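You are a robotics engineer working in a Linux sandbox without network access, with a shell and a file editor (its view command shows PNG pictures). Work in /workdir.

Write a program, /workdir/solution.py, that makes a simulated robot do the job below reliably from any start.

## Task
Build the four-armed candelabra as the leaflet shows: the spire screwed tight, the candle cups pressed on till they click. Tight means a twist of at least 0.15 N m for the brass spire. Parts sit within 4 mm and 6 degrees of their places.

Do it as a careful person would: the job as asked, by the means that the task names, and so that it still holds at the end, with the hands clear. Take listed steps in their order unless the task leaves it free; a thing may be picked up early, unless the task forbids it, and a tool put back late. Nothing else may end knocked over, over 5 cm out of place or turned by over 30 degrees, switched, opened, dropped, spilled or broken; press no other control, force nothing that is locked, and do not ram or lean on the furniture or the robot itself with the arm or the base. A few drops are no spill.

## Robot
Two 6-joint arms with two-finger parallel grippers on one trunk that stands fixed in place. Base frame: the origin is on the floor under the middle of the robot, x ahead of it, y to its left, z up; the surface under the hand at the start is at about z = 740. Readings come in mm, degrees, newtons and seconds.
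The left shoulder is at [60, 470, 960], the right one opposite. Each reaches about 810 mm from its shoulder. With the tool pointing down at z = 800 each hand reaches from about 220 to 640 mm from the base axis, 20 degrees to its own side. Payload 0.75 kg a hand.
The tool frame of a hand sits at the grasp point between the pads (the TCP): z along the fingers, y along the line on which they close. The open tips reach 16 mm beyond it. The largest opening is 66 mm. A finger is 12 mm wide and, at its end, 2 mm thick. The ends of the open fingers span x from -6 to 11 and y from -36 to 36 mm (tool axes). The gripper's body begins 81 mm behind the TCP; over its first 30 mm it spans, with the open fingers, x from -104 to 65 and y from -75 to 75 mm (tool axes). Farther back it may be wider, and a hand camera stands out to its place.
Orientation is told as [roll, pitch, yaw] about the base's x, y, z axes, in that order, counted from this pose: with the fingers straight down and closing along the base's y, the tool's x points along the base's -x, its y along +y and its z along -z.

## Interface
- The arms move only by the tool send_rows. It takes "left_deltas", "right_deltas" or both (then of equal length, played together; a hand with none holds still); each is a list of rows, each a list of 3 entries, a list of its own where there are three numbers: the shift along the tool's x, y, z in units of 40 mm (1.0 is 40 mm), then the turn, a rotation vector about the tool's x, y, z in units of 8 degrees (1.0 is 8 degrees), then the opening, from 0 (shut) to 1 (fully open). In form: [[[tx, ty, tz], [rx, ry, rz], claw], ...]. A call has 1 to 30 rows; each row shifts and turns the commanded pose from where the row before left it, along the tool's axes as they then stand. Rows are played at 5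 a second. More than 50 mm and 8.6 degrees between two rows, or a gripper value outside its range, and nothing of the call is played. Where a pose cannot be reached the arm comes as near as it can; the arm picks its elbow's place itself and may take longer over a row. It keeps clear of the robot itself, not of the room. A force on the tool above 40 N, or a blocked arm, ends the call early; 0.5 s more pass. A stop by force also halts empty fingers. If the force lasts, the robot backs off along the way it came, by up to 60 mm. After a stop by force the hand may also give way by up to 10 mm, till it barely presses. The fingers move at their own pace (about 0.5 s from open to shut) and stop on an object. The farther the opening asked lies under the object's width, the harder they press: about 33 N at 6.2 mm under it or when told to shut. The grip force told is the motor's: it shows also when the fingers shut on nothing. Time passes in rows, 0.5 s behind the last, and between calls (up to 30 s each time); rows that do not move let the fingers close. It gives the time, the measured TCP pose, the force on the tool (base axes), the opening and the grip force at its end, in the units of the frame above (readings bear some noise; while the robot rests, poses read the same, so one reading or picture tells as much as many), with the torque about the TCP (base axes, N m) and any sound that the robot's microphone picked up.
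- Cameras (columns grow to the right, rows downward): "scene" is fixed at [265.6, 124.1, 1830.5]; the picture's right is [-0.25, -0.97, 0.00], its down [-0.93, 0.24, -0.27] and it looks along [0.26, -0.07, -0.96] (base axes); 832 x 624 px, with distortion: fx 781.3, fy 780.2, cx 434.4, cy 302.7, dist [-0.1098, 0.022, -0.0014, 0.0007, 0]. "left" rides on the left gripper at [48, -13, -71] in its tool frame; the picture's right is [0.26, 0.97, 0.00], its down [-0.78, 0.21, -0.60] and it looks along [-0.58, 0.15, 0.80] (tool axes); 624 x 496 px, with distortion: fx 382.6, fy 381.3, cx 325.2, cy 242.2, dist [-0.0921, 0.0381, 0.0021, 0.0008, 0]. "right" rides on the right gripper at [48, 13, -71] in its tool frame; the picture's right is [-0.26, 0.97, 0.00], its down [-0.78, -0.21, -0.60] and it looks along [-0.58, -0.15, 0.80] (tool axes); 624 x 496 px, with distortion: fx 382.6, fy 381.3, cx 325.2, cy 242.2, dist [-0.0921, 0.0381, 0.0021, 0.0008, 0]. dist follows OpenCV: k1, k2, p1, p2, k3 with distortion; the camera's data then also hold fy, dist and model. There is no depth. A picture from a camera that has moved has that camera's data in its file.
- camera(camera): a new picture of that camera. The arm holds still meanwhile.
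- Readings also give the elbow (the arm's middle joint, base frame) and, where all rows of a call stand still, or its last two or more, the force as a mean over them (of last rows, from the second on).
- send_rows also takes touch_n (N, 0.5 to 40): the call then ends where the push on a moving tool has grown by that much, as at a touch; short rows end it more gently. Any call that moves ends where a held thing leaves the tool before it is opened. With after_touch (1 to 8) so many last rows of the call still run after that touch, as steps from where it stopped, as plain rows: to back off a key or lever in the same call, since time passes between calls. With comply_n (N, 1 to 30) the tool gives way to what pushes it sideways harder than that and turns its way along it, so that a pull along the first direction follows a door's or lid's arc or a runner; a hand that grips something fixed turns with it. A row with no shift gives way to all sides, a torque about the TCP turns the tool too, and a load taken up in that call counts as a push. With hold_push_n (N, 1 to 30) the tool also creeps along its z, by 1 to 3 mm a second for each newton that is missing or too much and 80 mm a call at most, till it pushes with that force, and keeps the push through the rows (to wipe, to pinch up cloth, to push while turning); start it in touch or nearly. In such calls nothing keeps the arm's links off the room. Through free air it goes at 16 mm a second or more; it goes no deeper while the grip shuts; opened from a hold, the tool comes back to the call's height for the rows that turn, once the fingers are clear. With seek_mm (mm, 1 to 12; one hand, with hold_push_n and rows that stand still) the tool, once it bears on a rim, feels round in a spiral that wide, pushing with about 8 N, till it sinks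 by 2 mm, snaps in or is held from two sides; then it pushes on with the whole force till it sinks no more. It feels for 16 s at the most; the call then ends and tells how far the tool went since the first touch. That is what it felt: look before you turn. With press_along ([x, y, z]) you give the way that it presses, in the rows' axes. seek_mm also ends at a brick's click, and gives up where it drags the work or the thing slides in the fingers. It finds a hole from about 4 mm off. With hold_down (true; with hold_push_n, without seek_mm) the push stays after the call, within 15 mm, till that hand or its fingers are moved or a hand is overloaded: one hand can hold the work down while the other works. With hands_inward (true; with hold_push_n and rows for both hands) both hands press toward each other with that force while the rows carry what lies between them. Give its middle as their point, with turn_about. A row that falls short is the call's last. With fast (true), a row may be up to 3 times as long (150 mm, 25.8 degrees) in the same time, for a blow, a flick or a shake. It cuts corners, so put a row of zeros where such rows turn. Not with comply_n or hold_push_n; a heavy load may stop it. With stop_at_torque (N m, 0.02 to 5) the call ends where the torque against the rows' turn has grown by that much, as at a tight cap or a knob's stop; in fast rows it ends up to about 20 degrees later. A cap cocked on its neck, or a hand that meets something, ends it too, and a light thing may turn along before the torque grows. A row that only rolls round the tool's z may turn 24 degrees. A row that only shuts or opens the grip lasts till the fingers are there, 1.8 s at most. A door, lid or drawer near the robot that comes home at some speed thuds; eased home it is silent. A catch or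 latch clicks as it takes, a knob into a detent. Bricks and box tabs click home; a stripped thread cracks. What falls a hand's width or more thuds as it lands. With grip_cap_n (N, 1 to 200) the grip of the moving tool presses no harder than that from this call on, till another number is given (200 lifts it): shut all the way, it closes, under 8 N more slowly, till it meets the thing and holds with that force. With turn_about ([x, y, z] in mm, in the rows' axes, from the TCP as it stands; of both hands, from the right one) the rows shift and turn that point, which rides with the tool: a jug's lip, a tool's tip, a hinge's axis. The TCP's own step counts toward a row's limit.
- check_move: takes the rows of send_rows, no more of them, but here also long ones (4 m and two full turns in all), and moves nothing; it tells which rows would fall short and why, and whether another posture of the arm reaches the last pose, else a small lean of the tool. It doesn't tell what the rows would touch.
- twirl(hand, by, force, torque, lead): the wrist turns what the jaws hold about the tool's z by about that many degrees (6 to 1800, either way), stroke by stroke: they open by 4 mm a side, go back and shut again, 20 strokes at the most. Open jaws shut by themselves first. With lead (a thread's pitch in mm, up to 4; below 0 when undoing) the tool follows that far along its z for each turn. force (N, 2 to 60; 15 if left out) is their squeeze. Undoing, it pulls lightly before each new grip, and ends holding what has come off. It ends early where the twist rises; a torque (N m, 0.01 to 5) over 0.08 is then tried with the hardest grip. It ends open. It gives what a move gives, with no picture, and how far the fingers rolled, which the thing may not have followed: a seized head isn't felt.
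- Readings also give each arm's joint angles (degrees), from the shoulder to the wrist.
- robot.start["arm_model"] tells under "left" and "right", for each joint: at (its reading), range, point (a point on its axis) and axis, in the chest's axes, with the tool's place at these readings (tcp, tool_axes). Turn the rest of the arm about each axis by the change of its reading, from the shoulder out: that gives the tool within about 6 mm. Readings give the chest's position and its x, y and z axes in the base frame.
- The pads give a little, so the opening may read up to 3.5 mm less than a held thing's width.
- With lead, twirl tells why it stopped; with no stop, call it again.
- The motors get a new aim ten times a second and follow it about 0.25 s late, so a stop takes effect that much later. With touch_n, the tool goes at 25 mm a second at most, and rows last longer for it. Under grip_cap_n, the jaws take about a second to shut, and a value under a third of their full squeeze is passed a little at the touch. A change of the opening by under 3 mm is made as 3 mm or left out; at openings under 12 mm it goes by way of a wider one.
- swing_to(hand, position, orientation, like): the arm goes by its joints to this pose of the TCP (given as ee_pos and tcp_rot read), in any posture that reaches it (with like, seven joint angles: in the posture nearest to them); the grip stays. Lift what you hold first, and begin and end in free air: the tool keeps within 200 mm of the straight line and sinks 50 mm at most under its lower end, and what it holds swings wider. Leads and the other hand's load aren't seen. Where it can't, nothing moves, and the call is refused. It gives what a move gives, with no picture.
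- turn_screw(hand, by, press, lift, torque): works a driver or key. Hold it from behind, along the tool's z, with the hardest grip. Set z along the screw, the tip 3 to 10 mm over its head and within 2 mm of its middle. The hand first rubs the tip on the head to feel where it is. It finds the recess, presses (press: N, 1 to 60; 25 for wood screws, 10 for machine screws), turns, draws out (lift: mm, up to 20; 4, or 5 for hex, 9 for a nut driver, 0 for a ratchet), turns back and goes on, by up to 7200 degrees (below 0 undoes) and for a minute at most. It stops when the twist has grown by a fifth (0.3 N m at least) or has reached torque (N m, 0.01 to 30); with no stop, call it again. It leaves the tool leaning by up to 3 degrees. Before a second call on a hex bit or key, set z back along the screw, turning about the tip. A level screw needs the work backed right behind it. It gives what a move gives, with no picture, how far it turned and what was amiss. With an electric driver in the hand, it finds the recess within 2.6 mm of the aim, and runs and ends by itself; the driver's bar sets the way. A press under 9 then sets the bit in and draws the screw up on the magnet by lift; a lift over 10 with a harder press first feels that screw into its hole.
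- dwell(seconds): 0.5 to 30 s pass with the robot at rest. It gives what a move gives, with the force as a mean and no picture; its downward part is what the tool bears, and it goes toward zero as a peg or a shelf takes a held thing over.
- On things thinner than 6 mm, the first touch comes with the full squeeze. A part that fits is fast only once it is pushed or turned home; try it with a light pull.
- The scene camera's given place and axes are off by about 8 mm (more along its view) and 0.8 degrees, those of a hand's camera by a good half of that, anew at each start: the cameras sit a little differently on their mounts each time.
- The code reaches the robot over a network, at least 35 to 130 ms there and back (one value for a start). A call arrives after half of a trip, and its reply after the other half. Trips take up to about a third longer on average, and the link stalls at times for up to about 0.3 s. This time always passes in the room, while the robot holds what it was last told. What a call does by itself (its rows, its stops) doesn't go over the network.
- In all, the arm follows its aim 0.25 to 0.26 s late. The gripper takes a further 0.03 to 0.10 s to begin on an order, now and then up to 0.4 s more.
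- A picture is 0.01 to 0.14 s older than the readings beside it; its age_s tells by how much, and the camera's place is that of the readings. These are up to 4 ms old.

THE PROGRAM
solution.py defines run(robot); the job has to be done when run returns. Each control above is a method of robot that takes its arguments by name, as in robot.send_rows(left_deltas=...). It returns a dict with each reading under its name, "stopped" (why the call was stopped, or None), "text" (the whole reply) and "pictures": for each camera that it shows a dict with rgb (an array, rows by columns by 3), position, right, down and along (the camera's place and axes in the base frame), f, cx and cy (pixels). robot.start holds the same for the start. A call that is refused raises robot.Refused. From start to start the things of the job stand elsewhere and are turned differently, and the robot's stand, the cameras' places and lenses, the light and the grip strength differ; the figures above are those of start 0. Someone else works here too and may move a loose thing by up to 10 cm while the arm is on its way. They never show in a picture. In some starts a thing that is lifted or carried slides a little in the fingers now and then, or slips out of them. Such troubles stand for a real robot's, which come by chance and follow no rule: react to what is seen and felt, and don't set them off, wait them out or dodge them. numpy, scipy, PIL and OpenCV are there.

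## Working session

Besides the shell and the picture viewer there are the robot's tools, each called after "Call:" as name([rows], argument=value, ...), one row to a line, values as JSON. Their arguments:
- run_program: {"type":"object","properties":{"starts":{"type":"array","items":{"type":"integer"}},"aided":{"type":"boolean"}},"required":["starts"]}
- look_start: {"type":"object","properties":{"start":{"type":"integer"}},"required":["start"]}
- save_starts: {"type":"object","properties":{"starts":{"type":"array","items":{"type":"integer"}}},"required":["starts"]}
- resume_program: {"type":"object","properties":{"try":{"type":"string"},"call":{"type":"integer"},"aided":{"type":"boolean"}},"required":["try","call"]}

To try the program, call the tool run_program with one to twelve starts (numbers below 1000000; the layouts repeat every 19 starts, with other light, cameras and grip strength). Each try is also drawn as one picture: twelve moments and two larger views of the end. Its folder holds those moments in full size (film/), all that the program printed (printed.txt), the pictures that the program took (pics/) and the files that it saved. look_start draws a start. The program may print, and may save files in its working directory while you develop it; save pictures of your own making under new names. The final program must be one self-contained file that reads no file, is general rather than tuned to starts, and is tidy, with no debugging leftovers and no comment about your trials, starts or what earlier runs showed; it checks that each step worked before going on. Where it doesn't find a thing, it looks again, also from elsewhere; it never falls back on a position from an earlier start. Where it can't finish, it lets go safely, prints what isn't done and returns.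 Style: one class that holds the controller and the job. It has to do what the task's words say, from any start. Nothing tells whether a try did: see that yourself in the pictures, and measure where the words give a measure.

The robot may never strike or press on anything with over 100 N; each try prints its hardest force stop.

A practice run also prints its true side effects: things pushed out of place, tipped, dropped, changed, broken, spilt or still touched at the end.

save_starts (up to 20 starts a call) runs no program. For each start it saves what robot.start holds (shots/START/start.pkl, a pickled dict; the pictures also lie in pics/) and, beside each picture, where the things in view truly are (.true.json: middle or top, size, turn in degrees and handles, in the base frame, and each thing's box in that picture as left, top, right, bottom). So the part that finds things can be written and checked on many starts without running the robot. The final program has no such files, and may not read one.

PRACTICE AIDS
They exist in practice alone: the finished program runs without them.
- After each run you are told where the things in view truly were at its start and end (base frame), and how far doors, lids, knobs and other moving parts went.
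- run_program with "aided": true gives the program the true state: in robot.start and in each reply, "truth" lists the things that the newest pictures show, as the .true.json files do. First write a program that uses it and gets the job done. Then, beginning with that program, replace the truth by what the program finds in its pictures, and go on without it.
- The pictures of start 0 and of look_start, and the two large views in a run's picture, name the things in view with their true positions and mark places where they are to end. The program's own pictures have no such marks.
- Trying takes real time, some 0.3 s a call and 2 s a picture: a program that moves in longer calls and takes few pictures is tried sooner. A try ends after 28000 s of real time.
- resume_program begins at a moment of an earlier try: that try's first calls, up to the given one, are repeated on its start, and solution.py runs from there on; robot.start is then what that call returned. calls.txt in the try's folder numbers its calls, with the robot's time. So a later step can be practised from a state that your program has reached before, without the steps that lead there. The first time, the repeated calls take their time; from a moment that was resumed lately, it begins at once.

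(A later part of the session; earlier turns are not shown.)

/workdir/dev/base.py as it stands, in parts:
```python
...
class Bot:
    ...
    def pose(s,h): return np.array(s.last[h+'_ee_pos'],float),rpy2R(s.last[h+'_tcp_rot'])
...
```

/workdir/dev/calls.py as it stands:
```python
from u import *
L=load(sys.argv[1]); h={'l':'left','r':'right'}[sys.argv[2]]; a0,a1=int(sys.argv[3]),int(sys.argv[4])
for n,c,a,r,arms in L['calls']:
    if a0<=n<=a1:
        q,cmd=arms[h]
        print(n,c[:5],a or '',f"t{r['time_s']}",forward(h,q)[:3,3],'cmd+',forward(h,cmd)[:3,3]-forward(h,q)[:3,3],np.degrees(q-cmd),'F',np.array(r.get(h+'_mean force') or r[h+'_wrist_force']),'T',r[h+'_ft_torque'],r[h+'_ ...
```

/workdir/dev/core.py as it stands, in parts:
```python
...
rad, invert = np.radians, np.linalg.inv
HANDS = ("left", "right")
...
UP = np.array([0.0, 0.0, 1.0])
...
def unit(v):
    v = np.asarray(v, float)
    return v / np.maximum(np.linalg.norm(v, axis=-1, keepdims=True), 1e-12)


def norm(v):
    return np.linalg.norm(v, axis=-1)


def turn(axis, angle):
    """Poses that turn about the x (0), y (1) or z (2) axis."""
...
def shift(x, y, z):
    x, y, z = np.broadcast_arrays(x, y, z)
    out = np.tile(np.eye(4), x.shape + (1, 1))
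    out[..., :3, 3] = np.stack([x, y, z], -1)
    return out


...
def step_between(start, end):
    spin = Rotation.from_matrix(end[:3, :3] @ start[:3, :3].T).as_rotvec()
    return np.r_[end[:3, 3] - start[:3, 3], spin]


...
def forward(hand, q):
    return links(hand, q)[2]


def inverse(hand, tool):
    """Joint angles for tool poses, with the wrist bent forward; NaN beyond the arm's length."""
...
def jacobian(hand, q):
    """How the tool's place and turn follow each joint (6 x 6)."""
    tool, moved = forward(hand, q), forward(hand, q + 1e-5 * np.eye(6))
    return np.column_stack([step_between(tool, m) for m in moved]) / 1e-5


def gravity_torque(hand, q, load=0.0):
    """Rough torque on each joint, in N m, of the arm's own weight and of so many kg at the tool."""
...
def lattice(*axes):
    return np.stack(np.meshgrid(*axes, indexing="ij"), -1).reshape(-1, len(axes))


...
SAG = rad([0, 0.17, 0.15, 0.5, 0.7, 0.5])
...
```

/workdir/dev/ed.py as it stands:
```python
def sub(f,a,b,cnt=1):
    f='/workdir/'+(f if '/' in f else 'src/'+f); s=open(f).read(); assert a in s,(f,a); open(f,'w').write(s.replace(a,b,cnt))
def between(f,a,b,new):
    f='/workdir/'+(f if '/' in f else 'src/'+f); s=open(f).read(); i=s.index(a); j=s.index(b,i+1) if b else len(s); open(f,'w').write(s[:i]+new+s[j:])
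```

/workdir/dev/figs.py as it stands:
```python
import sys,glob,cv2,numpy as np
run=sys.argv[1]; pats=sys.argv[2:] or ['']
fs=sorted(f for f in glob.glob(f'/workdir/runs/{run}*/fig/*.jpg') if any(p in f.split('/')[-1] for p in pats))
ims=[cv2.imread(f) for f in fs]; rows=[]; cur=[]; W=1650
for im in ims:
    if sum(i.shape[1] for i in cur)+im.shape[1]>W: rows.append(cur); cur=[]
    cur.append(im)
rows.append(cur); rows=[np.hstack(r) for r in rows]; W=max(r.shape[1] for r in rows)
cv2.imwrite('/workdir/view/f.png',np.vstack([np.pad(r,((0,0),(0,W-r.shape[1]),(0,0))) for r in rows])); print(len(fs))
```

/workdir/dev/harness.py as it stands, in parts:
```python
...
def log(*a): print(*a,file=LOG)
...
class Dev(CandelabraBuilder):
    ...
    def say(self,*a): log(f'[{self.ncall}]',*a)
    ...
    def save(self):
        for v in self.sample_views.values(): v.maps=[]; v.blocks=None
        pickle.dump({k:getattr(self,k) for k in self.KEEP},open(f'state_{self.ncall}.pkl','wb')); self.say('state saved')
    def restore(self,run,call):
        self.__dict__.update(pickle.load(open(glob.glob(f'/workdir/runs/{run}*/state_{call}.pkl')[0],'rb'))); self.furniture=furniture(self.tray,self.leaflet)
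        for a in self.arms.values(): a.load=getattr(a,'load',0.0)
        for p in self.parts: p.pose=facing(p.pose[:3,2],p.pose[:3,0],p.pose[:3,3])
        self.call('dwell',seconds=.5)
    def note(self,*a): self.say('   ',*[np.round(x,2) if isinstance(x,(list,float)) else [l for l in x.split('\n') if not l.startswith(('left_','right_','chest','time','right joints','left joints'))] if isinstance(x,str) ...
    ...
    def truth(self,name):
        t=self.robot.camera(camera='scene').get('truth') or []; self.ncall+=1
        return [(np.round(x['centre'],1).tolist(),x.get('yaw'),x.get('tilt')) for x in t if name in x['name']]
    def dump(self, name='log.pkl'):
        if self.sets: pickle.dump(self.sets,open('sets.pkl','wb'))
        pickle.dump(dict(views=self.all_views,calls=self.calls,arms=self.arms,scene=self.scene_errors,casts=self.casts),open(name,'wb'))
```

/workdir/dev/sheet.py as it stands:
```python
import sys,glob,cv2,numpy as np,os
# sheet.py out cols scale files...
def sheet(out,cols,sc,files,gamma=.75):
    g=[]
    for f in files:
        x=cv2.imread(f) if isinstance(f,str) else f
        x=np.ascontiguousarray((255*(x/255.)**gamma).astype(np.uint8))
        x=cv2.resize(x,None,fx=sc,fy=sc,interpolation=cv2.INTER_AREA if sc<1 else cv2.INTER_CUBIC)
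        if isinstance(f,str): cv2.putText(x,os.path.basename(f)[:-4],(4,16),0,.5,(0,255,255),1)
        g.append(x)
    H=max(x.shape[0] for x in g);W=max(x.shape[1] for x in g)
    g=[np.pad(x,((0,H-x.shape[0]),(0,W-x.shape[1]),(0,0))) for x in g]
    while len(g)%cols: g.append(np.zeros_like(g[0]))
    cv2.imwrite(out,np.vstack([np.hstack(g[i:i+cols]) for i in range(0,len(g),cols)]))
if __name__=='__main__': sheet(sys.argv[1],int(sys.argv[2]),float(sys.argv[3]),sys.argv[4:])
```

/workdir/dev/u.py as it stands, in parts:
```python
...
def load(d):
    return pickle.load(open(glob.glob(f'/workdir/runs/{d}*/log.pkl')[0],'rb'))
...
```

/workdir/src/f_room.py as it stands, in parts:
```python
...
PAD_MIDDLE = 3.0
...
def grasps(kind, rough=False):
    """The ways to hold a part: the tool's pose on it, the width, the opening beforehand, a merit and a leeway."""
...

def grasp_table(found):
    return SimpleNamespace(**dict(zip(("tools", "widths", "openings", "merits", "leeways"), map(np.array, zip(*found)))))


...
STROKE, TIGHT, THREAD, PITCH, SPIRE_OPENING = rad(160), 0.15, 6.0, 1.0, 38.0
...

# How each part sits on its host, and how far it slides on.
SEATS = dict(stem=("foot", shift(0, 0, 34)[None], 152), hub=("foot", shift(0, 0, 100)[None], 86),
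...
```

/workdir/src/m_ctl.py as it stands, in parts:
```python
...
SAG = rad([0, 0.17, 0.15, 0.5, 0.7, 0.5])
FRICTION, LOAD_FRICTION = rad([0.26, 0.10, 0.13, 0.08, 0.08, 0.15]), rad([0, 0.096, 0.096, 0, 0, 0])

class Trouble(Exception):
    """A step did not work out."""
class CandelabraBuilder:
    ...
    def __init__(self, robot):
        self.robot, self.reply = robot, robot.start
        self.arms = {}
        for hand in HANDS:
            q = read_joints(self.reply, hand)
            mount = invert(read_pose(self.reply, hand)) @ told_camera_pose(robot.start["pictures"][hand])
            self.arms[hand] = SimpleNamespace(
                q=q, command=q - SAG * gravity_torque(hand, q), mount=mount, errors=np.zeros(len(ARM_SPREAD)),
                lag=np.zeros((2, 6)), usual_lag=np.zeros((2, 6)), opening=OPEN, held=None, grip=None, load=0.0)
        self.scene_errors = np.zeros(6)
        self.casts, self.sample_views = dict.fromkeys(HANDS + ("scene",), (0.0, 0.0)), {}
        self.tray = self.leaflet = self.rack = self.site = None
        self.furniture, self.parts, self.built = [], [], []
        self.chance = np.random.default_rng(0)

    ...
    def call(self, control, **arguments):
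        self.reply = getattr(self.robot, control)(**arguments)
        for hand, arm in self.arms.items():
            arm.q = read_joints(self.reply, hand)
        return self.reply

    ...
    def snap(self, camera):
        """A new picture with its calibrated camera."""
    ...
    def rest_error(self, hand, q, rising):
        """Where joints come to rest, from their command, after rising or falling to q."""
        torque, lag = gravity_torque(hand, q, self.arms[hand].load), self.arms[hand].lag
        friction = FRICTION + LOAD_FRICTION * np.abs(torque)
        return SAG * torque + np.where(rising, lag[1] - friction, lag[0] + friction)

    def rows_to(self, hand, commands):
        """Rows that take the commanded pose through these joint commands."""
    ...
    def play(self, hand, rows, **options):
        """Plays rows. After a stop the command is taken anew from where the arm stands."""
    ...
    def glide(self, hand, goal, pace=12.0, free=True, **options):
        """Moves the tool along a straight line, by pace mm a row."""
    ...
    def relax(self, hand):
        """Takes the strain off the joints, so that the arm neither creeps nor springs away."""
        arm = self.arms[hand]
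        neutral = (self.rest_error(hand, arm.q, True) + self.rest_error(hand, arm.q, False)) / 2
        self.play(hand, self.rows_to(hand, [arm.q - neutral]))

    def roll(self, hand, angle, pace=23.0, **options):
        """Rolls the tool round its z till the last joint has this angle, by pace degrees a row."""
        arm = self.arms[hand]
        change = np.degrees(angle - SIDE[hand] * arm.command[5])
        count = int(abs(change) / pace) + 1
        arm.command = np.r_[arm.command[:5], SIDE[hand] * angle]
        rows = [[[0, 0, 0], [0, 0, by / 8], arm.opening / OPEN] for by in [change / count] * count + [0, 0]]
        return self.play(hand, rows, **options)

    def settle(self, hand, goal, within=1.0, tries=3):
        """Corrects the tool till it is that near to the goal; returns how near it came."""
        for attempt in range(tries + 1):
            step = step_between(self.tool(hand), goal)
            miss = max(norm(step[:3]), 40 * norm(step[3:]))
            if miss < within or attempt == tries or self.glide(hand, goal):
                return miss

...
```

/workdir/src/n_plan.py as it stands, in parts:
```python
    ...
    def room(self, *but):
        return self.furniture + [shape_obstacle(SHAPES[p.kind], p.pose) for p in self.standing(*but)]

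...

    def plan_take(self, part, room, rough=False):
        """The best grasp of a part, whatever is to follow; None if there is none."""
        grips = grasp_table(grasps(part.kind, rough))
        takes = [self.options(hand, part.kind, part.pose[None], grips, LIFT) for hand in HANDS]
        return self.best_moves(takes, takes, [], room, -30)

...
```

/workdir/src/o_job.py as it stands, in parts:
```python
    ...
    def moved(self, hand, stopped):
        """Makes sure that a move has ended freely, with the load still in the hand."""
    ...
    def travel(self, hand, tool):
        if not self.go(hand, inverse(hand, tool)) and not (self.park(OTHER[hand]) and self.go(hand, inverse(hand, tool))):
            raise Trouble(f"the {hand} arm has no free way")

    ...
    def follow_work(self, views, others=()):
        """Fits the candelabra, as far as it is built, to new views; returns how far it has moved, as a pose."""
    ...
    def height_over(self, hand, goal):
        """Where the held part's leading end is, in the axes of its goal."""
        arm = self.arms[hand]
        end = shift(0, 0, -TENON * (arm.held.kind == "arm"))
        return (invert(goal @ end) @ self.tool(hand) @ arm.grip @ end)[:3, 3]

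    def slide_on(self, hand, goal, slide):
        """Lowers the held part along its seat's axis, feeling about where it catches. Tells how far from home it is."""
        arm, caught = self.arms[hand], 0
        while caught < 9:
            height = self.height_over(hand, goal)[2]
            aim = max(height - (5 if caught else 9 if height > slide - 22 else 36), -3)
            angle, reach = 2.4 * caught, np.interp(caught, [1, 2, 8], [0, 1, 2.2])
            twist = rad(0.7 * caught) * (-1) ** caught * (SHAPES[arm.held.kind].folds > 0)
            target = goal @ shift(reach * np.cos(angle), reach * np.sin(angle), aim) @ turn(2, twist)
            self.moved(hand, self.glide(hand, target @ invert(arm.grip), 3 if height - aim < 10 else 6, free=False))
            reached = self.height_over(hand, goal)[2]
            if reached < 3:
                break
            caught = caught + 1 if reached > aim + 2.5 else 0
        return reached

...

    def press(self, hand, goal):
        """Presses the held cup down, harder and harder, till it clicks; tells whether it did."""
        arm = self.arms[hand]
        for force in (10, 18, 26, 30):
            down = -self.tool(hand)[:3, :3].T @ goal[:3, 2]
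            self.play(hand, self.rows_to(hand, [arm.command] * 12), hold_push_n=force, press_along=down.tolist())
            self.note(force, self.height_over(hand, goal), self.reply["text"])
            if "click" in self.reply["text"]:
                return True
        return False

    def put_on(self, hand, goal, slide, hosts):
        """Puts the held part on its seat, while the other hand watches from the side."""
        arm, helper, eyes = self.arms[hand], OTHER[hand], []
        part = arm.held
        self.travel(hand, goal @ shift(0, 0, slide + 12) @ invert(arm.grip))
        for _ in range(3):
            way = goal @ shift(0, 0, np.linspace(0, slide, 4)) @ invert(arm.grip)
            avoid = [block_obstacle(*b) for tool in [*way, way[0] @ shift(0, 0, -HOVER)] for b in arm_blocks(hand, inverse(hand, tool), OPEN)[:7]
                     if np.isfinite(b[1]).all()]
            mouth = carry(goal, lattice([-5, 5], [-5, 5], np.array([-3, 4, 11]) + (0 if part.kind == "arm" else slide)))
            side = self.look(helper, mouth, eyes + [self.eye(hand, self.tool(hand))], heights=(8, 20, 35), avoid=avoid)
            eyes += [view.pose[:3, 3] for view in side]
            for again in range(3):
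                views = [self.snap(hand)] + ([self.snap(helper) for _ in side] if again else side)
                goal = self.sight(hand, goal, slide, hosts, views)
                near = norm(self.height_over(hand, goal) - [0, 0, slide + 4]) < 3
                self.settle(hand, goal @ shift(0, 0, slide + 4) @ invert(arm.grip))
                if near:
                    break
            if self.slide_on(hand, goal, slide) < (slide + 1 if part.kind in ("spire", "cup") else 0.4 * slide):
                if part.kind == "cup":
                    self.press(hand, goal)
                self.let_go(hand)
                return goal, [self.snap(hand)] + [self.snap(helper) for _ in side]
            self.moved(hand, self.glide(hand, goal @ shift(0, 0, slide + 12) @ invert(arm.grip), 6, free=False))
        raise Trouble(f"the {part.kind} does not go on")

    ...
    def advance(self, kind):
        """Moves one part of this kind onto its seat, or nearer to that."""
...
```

View /workdir/runs/026_start7/film.png

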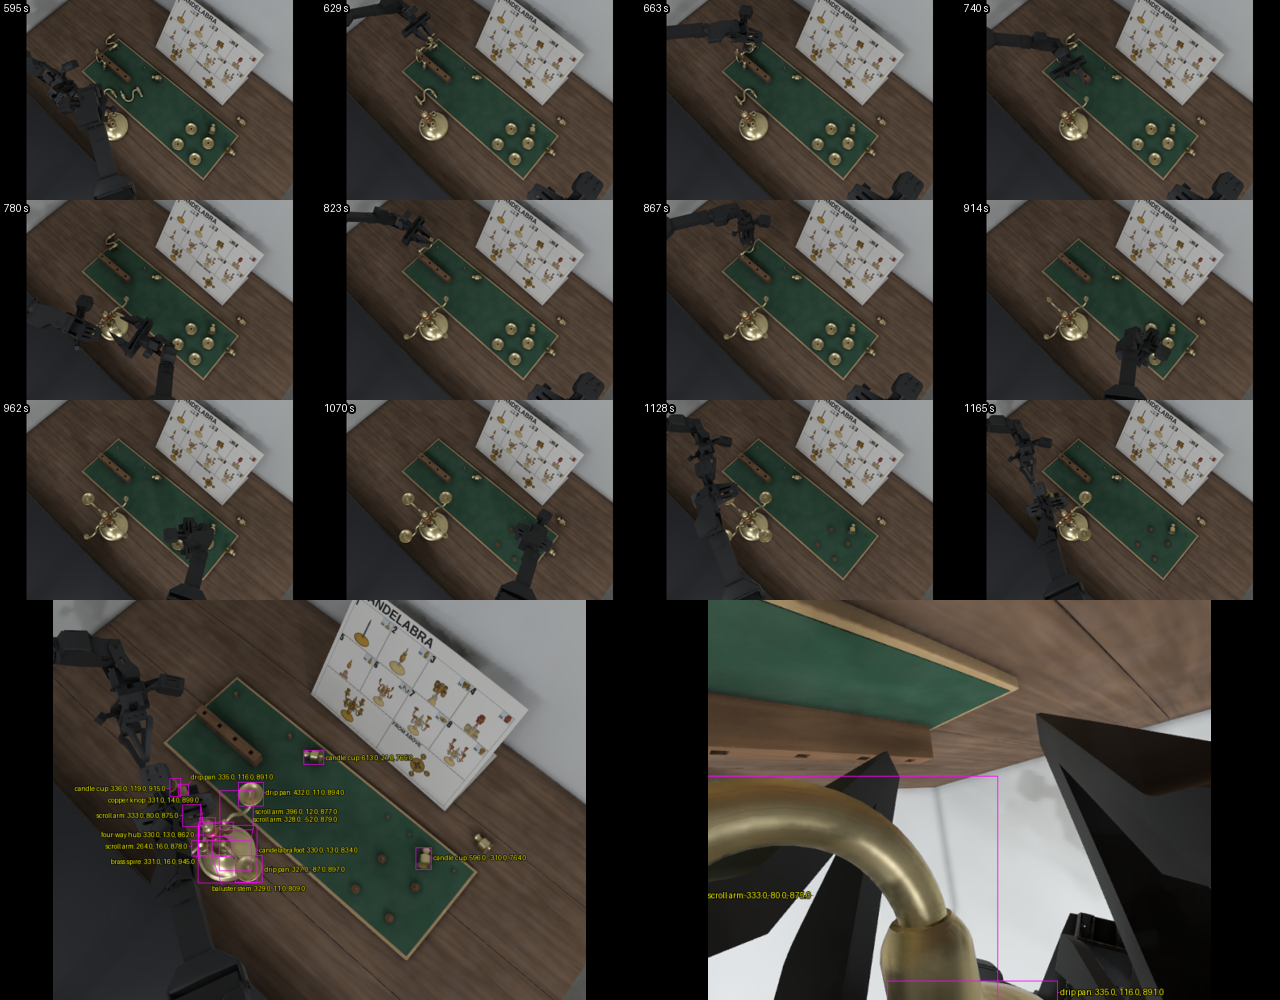

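```bash
cd /workdir/dev && python3 calls.py 026 r 696 718 | cut -c1-330; ls ../runs/026_start7/film; tail -12 ../runs/026_start7/calls.txt | cut -c1-300; cd ..; python3 dev/figs.py 026 _cup
```

```text
696 send_  t1131.0 [329.4 112.6 956.1] cmd+ [ 5.6  1.3 16.9] [ 0.3  0.6  1.6  0.2 -0.4 -0.4] F [ -4.9 -12.3  -2.3] T [-0.15, 0.1, 0.06] 27.5 
699 send_  t1132.5 [328.9 113.3 955.2] cmd+ [ 5.5  1.5 17.4] [ 0.4  0.3  2.3 -0.1 -1.   0.1] F [ -7.5 -16.7  -3.4] T [0.06, -0.06, -0.08] 27.5 
700 send_  t1133.6 [330.4 115.4 956. ] cmd+ [ 4.5 -0.8 16.2] [ 0.3  1.   0.9  0.2 -0.4 -0.3] F [ -4.8 -10.3  -1.7] T [-0.14, 0.05, 0.05] 27.5 
701 send_  t1134.8 [329.3 112.7 956.3] cmd+ [-0.1  1.6 31. ] [-0.2  2.3  0.8  0.4 -0.2 -0.8] F [ 8.1 19.   1.1] T [-0.17, 0.01, 0.03] 27.5 
702 send_  t1136.5 [330.  113.5 948.5] cmd+ [-0.2  1.7 10.4] [-0.2  0.5  0.7  0.3 -0.3 -0.8] F [ -4.4 -10.9   0.7] T [0.0, -0.02, 0.09] 27.5 
703 send_  t1138.1 [331.4 114.8 946.2] cmd+ [ 3.4 -2.   4.8] [ 0.3  0.5 -0.1  0.1 -0.1 -0.7] F [1.7 5.8 8.1] T [-0.21, 0.14, -0.02] 27.5 
704 send_  t1139.4 [331.3 114.5 945.7] cmd+ [-2.8 -0.6  6.2] [-0.2  0.4  0.6 -0.2 -1.2 -0.2] F [ 6.  12.7  8.2] T [-0.15, -0.02, 0.08] 27.5 
705 send_  t1140.8 [330.8 114.2 947. ] cmd+ [ 5.  -0.9  9.9] [ 0.4  0.5  0.8 -0.  -0.4  0.1] F [ -5.7 -11.5  -0.8] T [0.23, -0.11, -0.05] 27.5 
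706 send_  t1142.1 [330.5 114.3 947.3] cmd+ [-1.6  3.1 10.8] [-0.3  0.2  1.4  0.1 -0.8 -0.2] F [-3.2 -7.7  0.7] T [-0.04, 0.01, -0.01] 27.5 
707 send_  t1143.5 [329.6 113.5 948.1] cmd+ [-0.3  0.2 25.3] [-0.1  1.8  0.9  0.2 -0.9 -0.2] F [ 7.5 17.4  0.5] T [0.19, 0.0, 0.11] 27.5 
708 send_  t1144.8 [330.2 114.3 947.9] cmd+ [ 6.1  0.1 11.4] [ 0.5  0.2  1.5  0.  -0.7 -0.1] F [ -6.5 -13.   -0.6] T [0.11, 0.01, -0.09] 27.5 
709 send_  t1146.2 [330.7 114.7 945.9] cmd+ [-2.6  0.9  8.6] [-0.3  0.4  0.8 -0.1 -1.  -0.4] F [ 5.5 11.6  8.3] T [-0.17, 0.13, 0.06] 27.5 
710 send_  t1147.5 [330.5 114.6 945.8] cmd+ [ 4.4 -4.9  5.8] [ 0.6  0.5  0.3 -0.4 -1.2  0.1] F [ 4.2 13.1  8.2] T [-0.08, 0.03, -0.11] 27.5 
711 send_  t1148.9 [330.8 114.7 946.5] cmd+ [ 4.5  1.1 10.5] [ 0.3  0.3  1.   0.1 -0.1 -0.5] F [ -6.9 -15.4   0.2] T [0.07, -0.04, 0.03] 27.5 
712 send_ {'hold_push_n': 10, 'press_along': [0.4966363062145458, 0.04466156781080844, 0.8668089314896648]} t1151.8 [333.5 119.5 942. ] cmd+ [ 1.7 -3.7 15. ] [ 0.2  0.3  2.5 -0.2 -3.5 -0.1] F [1.3 4.  9.3] T [-0.16, 0.09, 0.05] 26.9 
713 send_ {'hold_push_n': 18, 'press_along': [0.5254388053882058, 0.04117742335173118, 0.8498343848058453]} t1154.8 [335.1 123.3 934.8] cmd+ [ 0.2 -7.5 22.2] [ 0.2 -0.2  5.7 -0.8 -8.5  0.8] F [ 3.1  9.  15.6] T [-0.2, 0.2, 0.03] 25.8 
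714 send_ {'hold_push_n': 26, 'press_along': [0.5599072133969127, 0.036438227971271525, 0.8277536879582112]} t1157.7 [337.7 123.4 911.4] cmd+ [-2.4 -7.5 45.6] [  0.    0.2   9.9  -1.8 -14.2   2.1] F [ 3.   8.6 21.6] T [-0.2, 0.13, -0.01] 21.8 
715 send_ {'hold_push_n': 30, 'press_along': [0.5770250499029943, 0.03434664874221391, 0.8160039212556689]} t1160.7 [339.3 129.3 909.2] cmd+ [ -4.  -13.4  47.8] [  0.1   0.1  11.6  -2.7 -18.6   3.2] F [ 3.5 10.6 29.1] T [-0.6, 0.33, -0.07] 21.8 
716 send_  t1161.8 [344.5 151.3 902.6] cmd+ [ -2.4 -19.5  30. ] [  0.2   2.1   6.   -5.4 -16.7   5.1] F [ 1.9  5.8 33. ] T [-0.52, 0.03, -0.04] 21.8 
717 send_  t1163.4 [340.9 135.3 849.1] cmd+ [ 1.2 -3.5 83.5] [  0.1   5.1   8.3  -5.5 -15.9   5.8] F [-1.2 -0.4 18.3] T [0.05, 0.0, 0.08] 45.6 
718 send_  t1164.5 [343.9 149.3 845.5] cmd+ [-21.1 -39.  140.7] [ -0.6  16.    3.1 -17.1 -26.7  17.6] F [-5.1 -9.4  4. ] T [0.1, -0.13, -0.18] 45.9 stopped in row 3 (right hand): the force on the tool passed its limit at 42 N (the readings are from after the stop); the commanded pose is now the measured one
00_595s.png
01_629s.png
02_663s.png
03_740s.png
04_780s.png
05_823s.png
06_867s.png
07_914s.png
08_962s.png
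09_1070s.png
10_1128s.png
11_1165s.png
707 1143.5 s send_rows
708 1144.8 s send_rows
709 1146.2 s send_rows
710 1147.5 s send_rows
711 1148.9 s send_rows
712 1151.8 s send_rows
713 1154.8 s send_rows
714 1157.7 s send_rows
715 1160.7 s send_rows
716 1161.8 s send_rows
717 1163.4 s send_rows
718 1164.5 s send_rows
4
```

View /workdir/view/f.png

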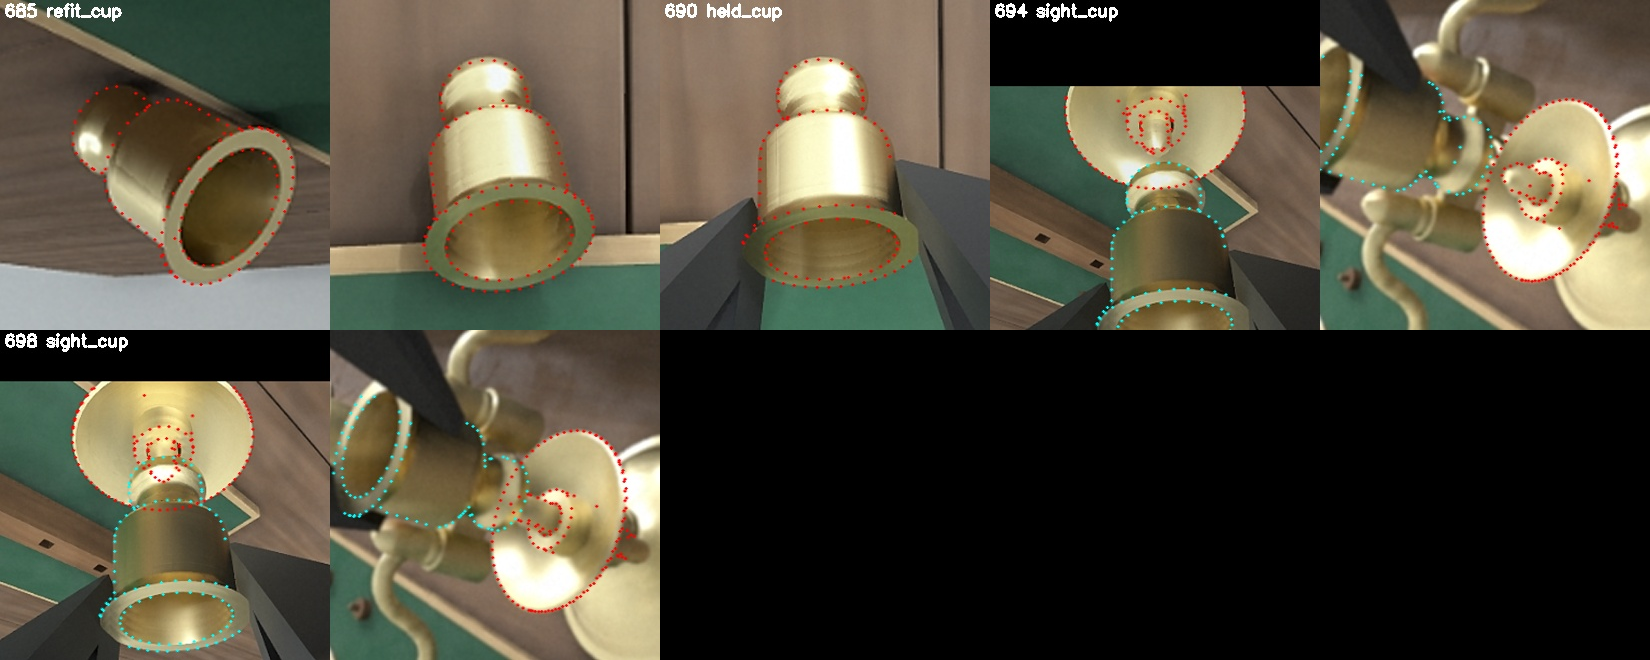

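```bash
cd /workdir/dev && cat u.py | head -40; cat > k5.py <<'EOF'
from u import *
rows={h:[] for h in HANDS}
for run in ('017','018','022','024','025','026'):
    try: L=load(run)
    except Exception as e: print(run,e); continue
    prev=None
    for n,c,a,r,arms in L['calls']:
        if 'hold_push_n' in a: break
        cur={}
        for h in HANDS:
            q,cmd=arms[h]; J=jacobian(h,q); W=np.r_[np.array(r.get(h+'_mean force') or r[h+'_wrist_force'])*1e-3,r[h+'_ft_torque']]
            cur[h]=(q,q-cmd,J.T@W)
            if prev and not r['stopped'] and c=='send_rows' and np.abs(q-prev[h][0]).max()<rad(4) and np.abs(cur[h][1]-prev[h][1]).max()>rad(.1): rows[h].append(np.r_[np.degrees(cur[h][1]-prev[h][1]),cur[h][2]-prev[h][2]])
        prev=cur
np.set_printoptions(precision=2,suppress=True,linewidth=200)
for h in HANDS:
    R=np.array(rows[h]); print(h,len(R))
    E,T=R[:,:6],R[:,6:]
    K=np.linalg.lstsq(E,T,rcond=None)[0].T
    print('Nm per deg\n',K,'\nres',(T-E@K.T).std(0),'sd T',T.std(0),'sd E',E.std(0))
EOF
python3 k5.py
```

```text
import os; os.environ["OPENBLAS_NUM_THREADS"]="1"
import sys,pickle,time,json,glob; sys.path.insert(0,'/workdir/dev')
from core import *
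from sheet import sheet
np.set_printoptions(precision=1, suppress=True, linewidth=200)
def load(d):
    return pickle.load(open(glob.glob(f'/workdir/runs/{d}*/log.pkl')[0],'rb'))
def bgr(v): return np.ascontiguousarray(v.rgb[...,::-1])
def builder(L):
    b=CandelabraBuilder.__new__(CandelabraBuilder); b.arms=L['arms']; b.scene_errors=L['scene']; b.casts={c:colour_cast([v for v in L['views'][:19] if v.camera==c]) for c in ('scene',)+HANDS}; return b
def oldviews(run,b):
    out={}
    for f in sorted(glob.glob(f'/workdir/runs/{run}/pics/*.png')):
        j=json.load(open(f[:-4]+'.json')); cam=f[:-4].split('_')[-1]
        if cam=='scene': continue
        told=told_camera_pose(j); T=told@invert(b.arms[cam].mount)
        qs=[inverse(cam,T,s) for s in (1,-1)]
        v=SimpleNamespace(camera=cam,rgb=cv2.imread(f)[...,::-1].copy(),lens=np.array([[j['f'],0,j['cx']],[0,j['fy'],j['cy']],[0,0,1.]]),dist=np.array(j['dist'],float),told=told,motors={cam:qs[0],OTHER[cam]:PARK},gaps={h:66 for h in HANDS},maps=None,qs=qs)
        out[int(os.path.basename(f)[:3])]=b.locate(v)
    return out
def ortho(v,frame,xr,yr,sc=8,grid=5):
    """picture resampled on the frame's x-z plane"""
    xs=np.arange(xr[0],xr[1],1/sc); zs=np.arange(yr[1],yr[0],-1/sc)
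    X,Z=np.meshgrid(xs,zs); p,_=project(v,carry(frame,np.c_[X.ravel(),0*X.ravel(),Z.ravel()]))
    im=cv2.remap(bgr(v),p.reshape(X.shape+(2,)).astype(np.float32),None,cv2.INTER_CUBIC); o=im.copy()
    for x in range(int(np.ceil(xr[0]/grid))*grid,int(xr[1]),grid):
        i=int((x-xr[0])*sc); o[:,i]=(255,0,0) if x%10 else (0,0,255)
        if x%10==0: cv2.putText(im,str(x),(i-8,12),0,.4,(0,0,0),1); cv2.putText(o,str(x),(i-8,12),0,.4,(0,0,0),1)
    for z in range(int(np.ceil(yr[0]/grid))*grid+grid,int(yr[1]),grid):
        i=int((yr[1]-z)*sc); o[i]=(255,0,0) if z%10 else (0,0,255)
        if z%10==0: cv2.putText(im,str(z),(0,i),0,.4,(0,0,0),1); cv2.putText(o,str(z),(0,i),0,.4,(0,0,0),1)
    return cv2.addWeighted(im,.65,o,.35,0)
def ray(v,px):
    return unit(np.c_[undistort(v,px),np.ones(len(px))]@v.pose[:3,:3].T)
def onplane(v,px,z):
    r=ray(v,np.array(px,float)); e=v.pose[:3,3]; return e+r*((np.asarray(z)-e[2])/r[:,2])[:,None]
def loadb(d):
    L=load(d); b=builder(L)
    for v in L['views']: v.maps=[]; b.locate(v)
    return L,b
left 134
Nm per deg
 [[ 1.09 -0.76  1.14  1.33  1.38  0.3 ]
 [ 0.44  1.58  2.38 -0.75  0.35 -0.29]
 [ 0.83 -0.5   4.54 -0.06  3.25 -0.09]
 [ 0.16 -0.05 -0.55  0.13 -0.57  0.18]
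 [ 0.49 -1.41  2.62  0.19  2.57  0.2 ]
 [ 0.    0.    0.02  0.16 -0.    0.22]] 
res [0.69 0.92 1.05 0.27 0.62 0.06] sd T [1.17 1.66 2.51 0.37 1.94 0.11] sd E [0.3  0.76 0.51 0.18 0.24 0.38]
right 170
Nm per deg
 [[ 1.01  0.11 -0.23 -0.13 -0.24 -0.15]
 [ 0.53  1.02  3.63  0.09  2.56 -0.77]
 [ 0.71 -1.06  5.48 -0.4   5.57 -1.3 ]
 [ 0.29 -0.    0.06  0.24  0.15  0.15]
 [ 0.69 -1.57  3.38 -0.46  4.19 -1.12]
 [ 0.07  0.    0.    0.17  0.03  0.23]] 
res [0.33 1.52 2.32 0.14 1.62 0.06] sd T [0.51 2.25 3.67 0.19 2.76 0.1 ] sd E [0.37 0.76 0.51 0.19 0.39 0.31]
```

```bash
cd /workdir/dev && cat > k6.py <<'EOF'
from u import *
np.set_printoptions(precision=2,suppress=True,linewidth=200)
rows=[]
for run in ('017','018','022','024','025','026'):
    L=load(run); prev=None
    for n,c,a,r,arms in L['calls']:
        if 'hold_push_n' in a: break
        cur={}
        for h in HANDS:
            q,cmd=arms[h]; J=jacobian(h,q); F=np.array(r.get(h+'_mean force') or r[h+'_wrist_force'])*1e-3
            cur[h]=(q,q-cmd,J[:3].T@F*[1,1,1,1,1,1],J[3:].T@r[h+'_ft_torque'])
            if prev and not r['stopped'] and c=='send_rows' and np.abs(q-prev[h][0]).max()<rad(4) and np.abs(cur[h][1]-prev[h][1]).max()>rad(.1): rows.append(np.r_[np.degrees(cur[h][1]-prev[h][1]),cur[h][2]-prev[h][2],cur[h][3]-prev[h][3]])
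        prev=cur
R=np.array(rows); E,T,M=R[:,:6],R[:,6:12],R[:,12:]
import matplotlib; matplotlib.use('Agg'); import matplotlib.pyplot as plt
f,ax=plt.subplots(2,6,figsize=(18,6))
for j in range(6): ax[0,j].plot(E[:,j],T[:,j],'.'); ax[1,j].plot(E[:,j],M[:,j],'.')
plt.tight_layout(); plt.savefig('../view/a.png',dpi=80)
L=load('026'); C={c[0]:c for c in L['calls']}
for n in (711,712,713,714,715):
    _,c,a,r,arms=C[n]; q,cmd=arms['right']; J=jacobian('right',q); F=np.array(r['right_mean force'])*1e-3
    print(n,'q',np.degrees(q),'tau',J[:3].T@F,'tauz',J[2]*F[2])
    for s in (0,20,40,60,80,100): print('   ',s,np.degrees(q-inverse('right',shift(0,0,-s)@forward('right',cmd))-SAG*gravity_torque('right',q)))
EOF
python3 k6.py
```

```text
Traceback (most recent call last):
  File "/workdir/dev/k6.py", line 15, in <module>
    import matplotlib; matplotlib.use('Agg'); import matplotlib.pyplot as plt
    ^^^^^^^^^^^^^^^^^
ModuleNotFoundError: No module named 'matplotlib'
```

```bash
cd /workdir/dev && python3 - <<'EOF'
s=open('k6.py').read()
i=s.index('import matplotlib'); j=s.index("L=load('026')")
s=s[:i]+'''im=np.full((600,1800,3),255,np.uint8)
for j in range(6):
    for k,Y in enumerate((T,M)):
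        sx,sy=np.abs(E[:,j]).max()*1.05,np.abs(Y[:,j]).max()*1.05+1e-6
        for x,y in zip(E[:,j],Y[:,j]): cv2.circle(im,(int(300*j+150+140*x/sx),int(300*k+150-140*y/sy)),2,(200,0,0),-1)
        cv2.putText(im,f'j{j+1} {sx:.1f}deg {sy:.2f}Nm',(300*j+5,300*k+15),0,.5,(0,0,0)); cv2.rectangle(im,(300*j,300*k),(300*j+300,300*k+300),(0,0,0))
cv2.imwrite('../view/a.png',im)
'''+s[j:]
open('k6.py','w').write(s)
EOF
python3 k6.py
```

```text
711 q [67.69 44.26 47.99 -9.46 60.37  9.74] tau [-0.17  0.09  3.07  0.1   2.97  0.  ] tauz [ 0.   -0.14 -0.09 -0.01 -0.02  0.  ]
    0 [ 0.31 -1.17  0.45  0.01 -0.35 -0.5 ]
    20 [ 0.31 -1.46 -2.84  0.38  3.18 -1.21]
    40 [ 0.31 -2.08 -5.54  0.78  6.44 -1.92]
    60 [ 0.31 -2.97 -7.75  1.22  9.49 -2.63]
    80 [ 0.31 -4.11 -9.52  1.7  12.35 -3.36]
    100 [  0.31  -5.47 -10.9    2.21  15.03  -4.11]
712 q [67.61 44.25 49.49 -9.76 56.98 10.14] tau [ 0.29 -6.13 -4.5  -0.23 -1.63  0.  ] tauz [ 0.   -6.05 -3.7  -0.26 -0.9   0.  ]
    0 [ 0.24 -1.18  1.94 -0.29 -3.76 -0.1 ]
    20 [ 0.24 -1.47 -1.35  0.07 -0.23 -0.81]
    40 [ 0.24 -2.09 -4.05  0.48  3.04 -1.51]
    60 [ 0.24 -2.98 -6.25  0.91  6.08 -2.23]
    80 [ 0.24 -4.12 -8.02  1.39  8.94 -2.96]
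    100 [ 0.24 -5.48 -9.4   1.91 11.62 -3.71]
713 q [ 67.6   43.69  52.71 -10.36  52.01  11.01] tau [  0.65 -10.41  -8.19  -0.38  -3.23   0.  ] tauz [  0.   -10.17  -6.28  -0.44  -1.6    0.  ]
    0 [ 0.23 -1.74  5.16 -0.89 -8.74  0.77]
    20 [ 0.23 -2.03  1.87 -0.52 -5.21  0.06]
    40 [ 0.23 -2.65 -0.82 -0.12 -1.95 -0.64]
    60 [ 0.23 -3.54 -3.03  0.32  1.1  -1.36]
    80 [ 0.23 -4.68 -4.8   0.8   3.96 -2.09]
    100 [ 0.23 -6.04 -6.18  1.31  6.63 -2.84]
714 q [ 67.39  44.11  56.89 -11.29  46.3   12.34] tau [  0.61 -14.57 -10.71  -0.57  -3.8    0.  ] tauz [  0.   -14.13  -8.7   -0.6   -2.27   0.  ]
    0 [  0.02  -1.32   9.35  -1.82 -14.46   2.1 ]
    20 [  0.02  -1.61   6.06  -1.45 -10.93   1.4 ]
    40 [ 0.02 -2.23  3.36 -1.05 -7.66  0.69]
    60 [ 0.02 -3.12  1.16 -0.61 -4.62 -0.03]
    80 [ 0.02 -4.26 -0.61 -0.14 -1.76 -0.76]
    100 [ 0.02 -5.62 -1.99  0.38  0.92 -1.5 ]
715 q [ 67.46  44.    58.61 -12.2   41.93  13.44] tau [  0.87 -19.79 -14.41  -0.76  -5.1    0.  ] tauz [  0.   -19.23 -11.92  -0.8   -3.28   0.  ]
    0 [  0.08  -1.42  11.07  -2.73 -18.84   3.2 ]
    20 [  0.08  -1.71   7.78  -2.36 -15.31   2.49]
    40 [  0.08  -2.33   5.08  -1.96 -12.05   1.79]
    60 [ 0.08 -3.23  2.88 -1.52 -9.    1.07]
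    80 [ 0.08 -4.37  1.1  -1.05 -6.14  0.34]
    100 [ 0.08 -5.72 -0.27 -0.53 -3.47 -0.41]
```

View /workdir/view/a.png

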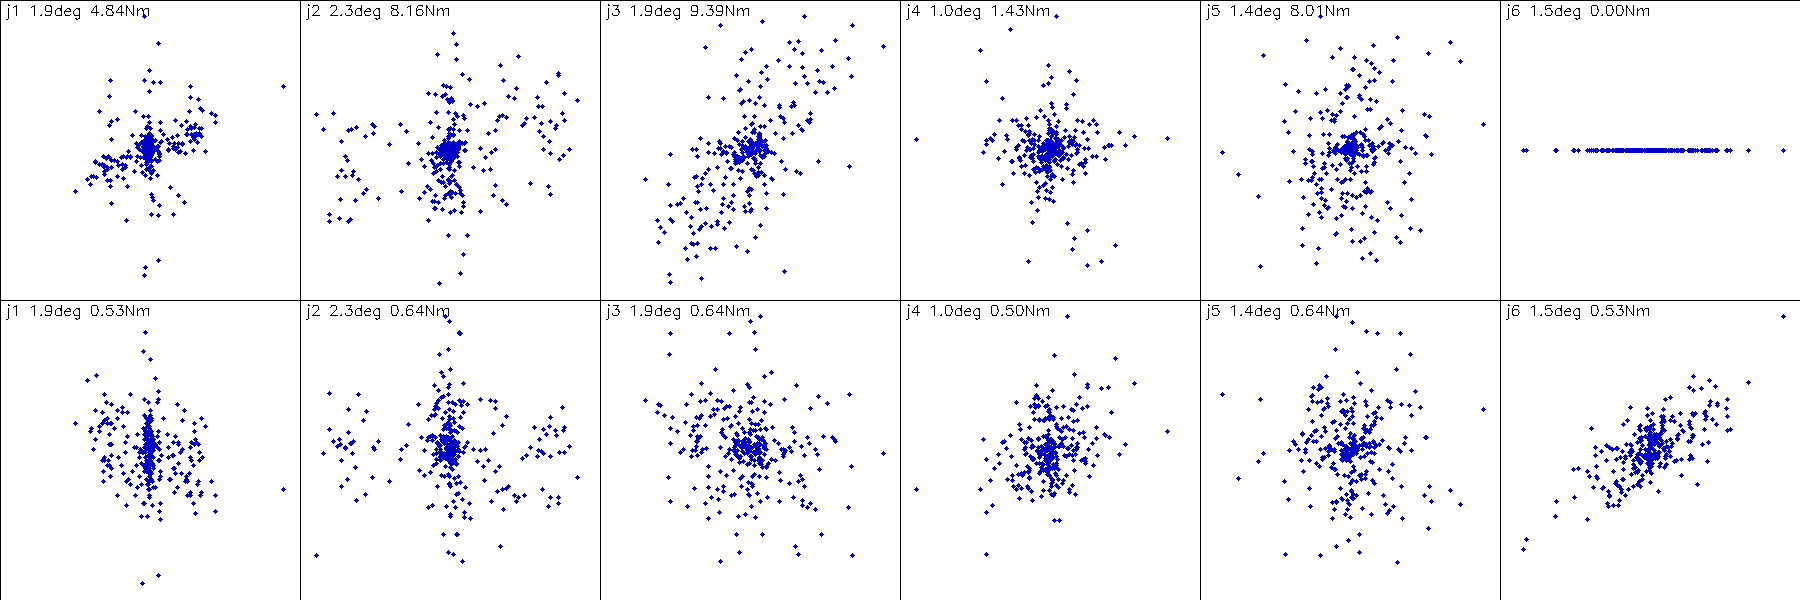

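```bash
cd /workdir/dev && python3 - <<'EOF'
from u import *
L=load('026'); C={c[0]:c for c in L['calls']}; print(C[714][3])
EOF
python3 - <<'EOF'
import sys; sys.path.insert(0,'/workdir/dev')
from ed import *
sub('m_ctl.py','''FRICTION, LOAD_FRICTION =''','''COMPLIANCE = rad([0.72, 0.3, 0.28, 1.0, 1.2, 3.0])
FRICTION, LOAD_FRICTION =''')
sub('m_ctl.py','''    def roll(self, hand''','''    def push(self, hand, force):
        """Sets the command so far beyond the arm that the fingertips press with this force (N, base axes)."""
        arm = self.arms[hand]
        torque = jacobian(hand, arm.q)[:3].T @ force / 1000
        command = arm.q - self.rest_error(hand, arm.q, torque > 0) + COMPLIANCE * torque
        return self.play(hand, self.rows_to(hand, [*np.linspace(arm.command, command, 4)[1:], command, command]))

    def roll(self, hand''')
sub('m_ctl.py','''        for hand, arm in self.arms.items():
            arm.q = read_joints''','''        self.clicks += any(word in self.reply["text"] for word in ("snap", "click"))
        for hand, arm in self.arms.items():
            arm.q = read_joints''')
sub('m_ctl.py','''        self.chance = np''','''        self.clicks, self.chance = 0, np''')
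sub('m_ctl.py','self.clicks, self.chance = 0, np.random','self.clicks, self.chance = 0, np.random')
sub('f_room.py','''def grasp_table(''','''def pokes():
    """The ways to set the shut fingertips into a cup's mouth, in the form of grasps."""
    tips = shift(0, 0, 30) @ turn(0, np.pi)
    return [(tips @ turn(2, spin) @ turn(1, tilt) @ turn(2, -spin) @ shift(-PAD_MIDDLE, 0, -15.5), 0.0, 0.0, -3 * tilt, 0.0)
            for spin, tilt in rad([(0, 0), *lattice(range(0, 360, 45), [8, 16, 24])])]


def grasp_table(''')
sub('n_plan.py','''    def plan_take(self, part, room, rough=False):
        """The best grasp of a part, whatever is to follow; None if there is none."""
        grips = grasp_table(grasps(part.kind, rough))
''','''    def plan_take(self, part, room, ways):
        """The best of these ways to take a part, whatever is to follow; None if there is none."""
        grips = grasp_table(ways)
''')
between('o_job.py','    def press(self','    def put_on(','''    def press(self, cup):
        """Sets shut fingers into a cup and presses harder and harder, a little toward the stem, till it clicks."""
        move, clicks = self.plan_take(cup, self.room(cup), pokes()), self.clicks
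        if not move:
            raise Trouble("no hand can press the cup")
        hand, grasp = move.hand, invert(cup.pose) @ move.start @ move.grasp
        self.arms[hand].opening = 0
        self.travel(hand, shift(0, 0, 30) @ cup.pose @ grasp)
        self.follow_work([self.snap(hand)])
        tool = cup.pose @ grasp
        self.settle(hand, shift(0, 0, 16) @ tool, 1.5, 2)
        self.moved(hand, self.glide(hand, shift(0, 0, -6) @ tool, 5, free=False))
        way = 0.15 * unit((self.built[0].pose[:3, 3] - tool[:3, 3]) * [1, 1, 0]) - UP
        for force in range(4, 33, 4):
            stopped = self.push(hand, force * way)
            off = step_between(tool, self.tool(hand))[:3]
            self.note(force, off, np.array(self.reply[hand + "_mean force"]), np.degrees(step_between(tool, self.tool(hand))[3:]))
            if stopped or self.clicks > clicks or norm(off[:2]) > 12 or off[2] < -28:
                break
        self.relax(hand)
        self.moved(hand, self.glide(hand, shift(0, 0, 45) @ self.tool(hand), 7, free=False))
        return self.clicks > clicks

''')
sub('o_job.py','''                if part.kind == "cup":
                    self.press(hand, goal)
''','')
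sub('o_job.py','''        arm, caught = self.arms[hand], 0
        while caught < 9:
            height = self.height_over(hand, goal)[2]
            aim = max(height - (5 if caught else 9 if height > slide - 22 else 36), -3)''','''        arm, caught = self.arms[hand], 0
        proud = PROUD.get(arm.held.kind, 0)
        while caught < 9:
            height = self.height_over(hand, goal)[2]
            aim = max(height - (5 if caught else 9 if height > slide - 22 else 36), proud - 3)''')
sub('o_job.py','if reached < 3:','if reached < proud + 3 and aim < proud + 1:')
sub('f_room.py','# How each part sits','''# How high a part stays before it is screwed or pressed home.
PROUD = dict(spire=THREAD, cup=5.0)
# How each part sits''')
EOF
cd /workdir; cat > dev/exp8.py <<'EOF'
def run(robot):
    b=Dev(robot); b.sets=[]
    try:
        b.restore('026',680)
        for i in range(10):
            n=len(b.built)
            if sum(p.kind=='cup' for p in b.built)==4: break
            b.advance('cup'); b.save()
            if len(b.built)>n:
                b.say(b.truth('cup'),b.truth('pan')); b.say('pressed',b.press(b.built[-1])); b.say(b.truth('cup'),b.truth('pan'),b.truth('foot')); b.save()
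    except Exception: log(traceback.format_exc())
    finally: b.say(f't={time.time()-b.t0:.0f} cpu={time.process_time():.0f}'); b.dump()
EOF
bash dev/mk.sh dev/exp8.py; grep -n "clicks" src/m_ctl.py
```

```text
{'stopped': None, 'text': "time_s: 1157.7\nleft_ee_pos: [350.2, 185.5, 972.1]\nleft_tcp_rot: [-69.2, 17.2, -19.1]\nleft_wrist_force: [-0.7, -0.1, 1.7]\nleft_mean force: [-0.41, 0.45, 1.26]\nleft_ft_torque: [0.05, 0.05, 0.01]\nleft_finger_gap: 66.0\nleft_grip_force: 0.1\nleft_joint angles: [17.2, 18.7, 0.0, 109.4, 69.3, 84.1, -20.2]\nleft_elbow: [206.1, 425.1, 1225.1]\nright_ee_pos: [337.7, 123.4, 911.4]\nright_tcp_rot: [-5.2, -33.8, 62.0]\nright_wrist_force: [3.0, 7.4, 24.0]\nright_mean force: [2.97, 8.56, 21.59]\nright_ft_torque: [-0.2, 0.13, -0.01]\nright_finger_gap: 21.8\nright_grip_force: 30.1\nright_joint angles: [67.4, 44.1, 0.0, 56.9, -11.3, 46.3, 12.3]\nright_elbow: [157.1, -238.1, 1134.0]\nright joints allow a turn about the tool's z of: [160.0, -180.0]\nchest position: [-0.3, -0.3, 960.0]\nchest axes: [[1.0, 0.0, 0.0003], [0.0, 1.0, 0.0002], [-0.0003, -0.0002, 1.0]]\nheard: snap", 'time_s': 1157.7, 'left_ee_pos': [350.2, 185.5, 972.1], 'left_tcp_rot': [-69.2, 17.2, -19.1], 'left_wrist_force': [-0.7, -0.1, 1.7], 'left_mean force': [-0.41, 0.45, 1.26], 'left_ft_torque': [0.05, 0.05, 0.01], 'left_finger_gap': 66.0, 'left_grip_force': 0.1, 'left_joint angles': [17.2, 18.7, 0.0, 109.4, 69.3, 84.1, -20.2], 'left_elbow': [206.1, 425.1, 1225.1], 'right_ee_pos': [337.7, 123.4, 911.4], 'right_tcp_rot': [-5.2, -33.8, 62.0], 'right_wrist_force': [3.0, 7.4, 24.0], 'right_mean force': [2.97, 8.56, 21.59], 'right_ft_torque': [-0.2, 0.13, -0.01], 'right_finger_gap': 21.8, 'right_grip_force': 30.1, 'right_joint angles': [67.4, 44.1, 0.0, 56.9, -11.3, 46.3, 12.3], 'right_elbow':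 [157.1, -238.1, 1134.0], "right joints allow a turn about the tool's z of": [160.0, -180.0], 'chest position': [-0.3, -0.3, 960.0], 'chest axes': [[1.0, 0.0, 0.0003], [0.0, 1.0, 0.0002], [-0.0003, -0.0002, 1.0]], 'heard': 'snap'}
38:        self.clicks, self.chance = 0, np.random.default_rng(0)
44:        self.clicks += any(word in self.reply["text"] for word in ("snap", "click"))
```

Call:
resume_program(try="026_start7", call=680, aided=true)

```text
start 7: the program ran to its end; ended at 1168 s after 45 calls; force stops 1, the hardest at 40 N; side effects: cd arm1 is still touched; picture: runs/027_start7/film.png
truly, at the start (base frame, mm): candelabra foot middle [507.0, -108.0, 845.0], turned 171.0 degrees; baluster stem middle [441.0, 325.0, 773.0], turned -162.0 degrees; four-way hub middle [606.0, 181.0, 772.0], turned -45.0 degrees; copper knop middle [540.0, 77.0, 769.0], turned -91.0 degrees; scroll arm middle [507.0, 269.0, 781.0], turned 79.0 degrees; drip pan middle [451.0, -244.0, 765.0], turned -90.0 degrees; scroll arm middle [614.0, 312.0, 757.0], turned 72.0 degrees; drip pan middle [451.0, -334.0, 765.0], turned -90.0 degrees; scroll arm middle [483.0, 54.0, 760.0], turned 160.0 degrees; drip pan middle [536.0, -244.0, 765.0], turned -90.0 degrees; scroll arm middle [402.0, 128.0, 755.0], turned -12.0 degrees; drip pan middle [536.0, -334.0, 765.0], turned -90.0 degrees; brass spire middle [613.0, -97.0, 763.0], turned 74.0 degrees; candle cup middle [613.0, 21.0, 765.0], turned 146.0 degrees; candle cup middle [596.0, -311.0, 765.0], turned 114.0 degrees; candle cup middle [573.0, -428.0, 758.0], turned -104.0 degrees
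truly, at the end (base frame, mm): candelabra foot middle [330.0, 11.0, 833.0], turned 176.0 degrees; baluster stem middle [330.0, 10.0, 807.0], turned 174.0 degrees; four-way hub middle [330.0, 11.0, 860.0], turned -91.0 degrees; copper knop middle [331.0, 10.0, 897.0], turned -135.0 degrees; scroll arm middle [264.0, 12.0, 875.0], turned 179.0 degrees; drip pan middle [432.0, 9.0, 893.0], turned 174.0 degrees; scroll arm middle [332.0, 77.0, 875.0], turned 88.0 degrees; drip pan middle [333.0, 113.0, 892.0], turned 50.0 degrees; scroll arm middle [328.0, -55.0, 876.0], turned -91.0 degrees; drip pan middle [229.0, 13.0, 893.0], turned 110.0 degrees; scroll arm middle [396.0, 9.0, 875.0], turned -1.0 degrees; drip pan middle [327.0, -92.0, 893.0], turned -162.0 degrees; brass spire middle [330.0, 11.0, 943.0], turned -79.0 degrees; candle cup middle [613.0, 21.0, 765.0], turned 148.0 degrees; candle cup middle [596.0, -310.0, 764.0], turned 115.0 degrees; candle cup middle [340.0, 122.0, 753.0], turned 86.0 degrees
```

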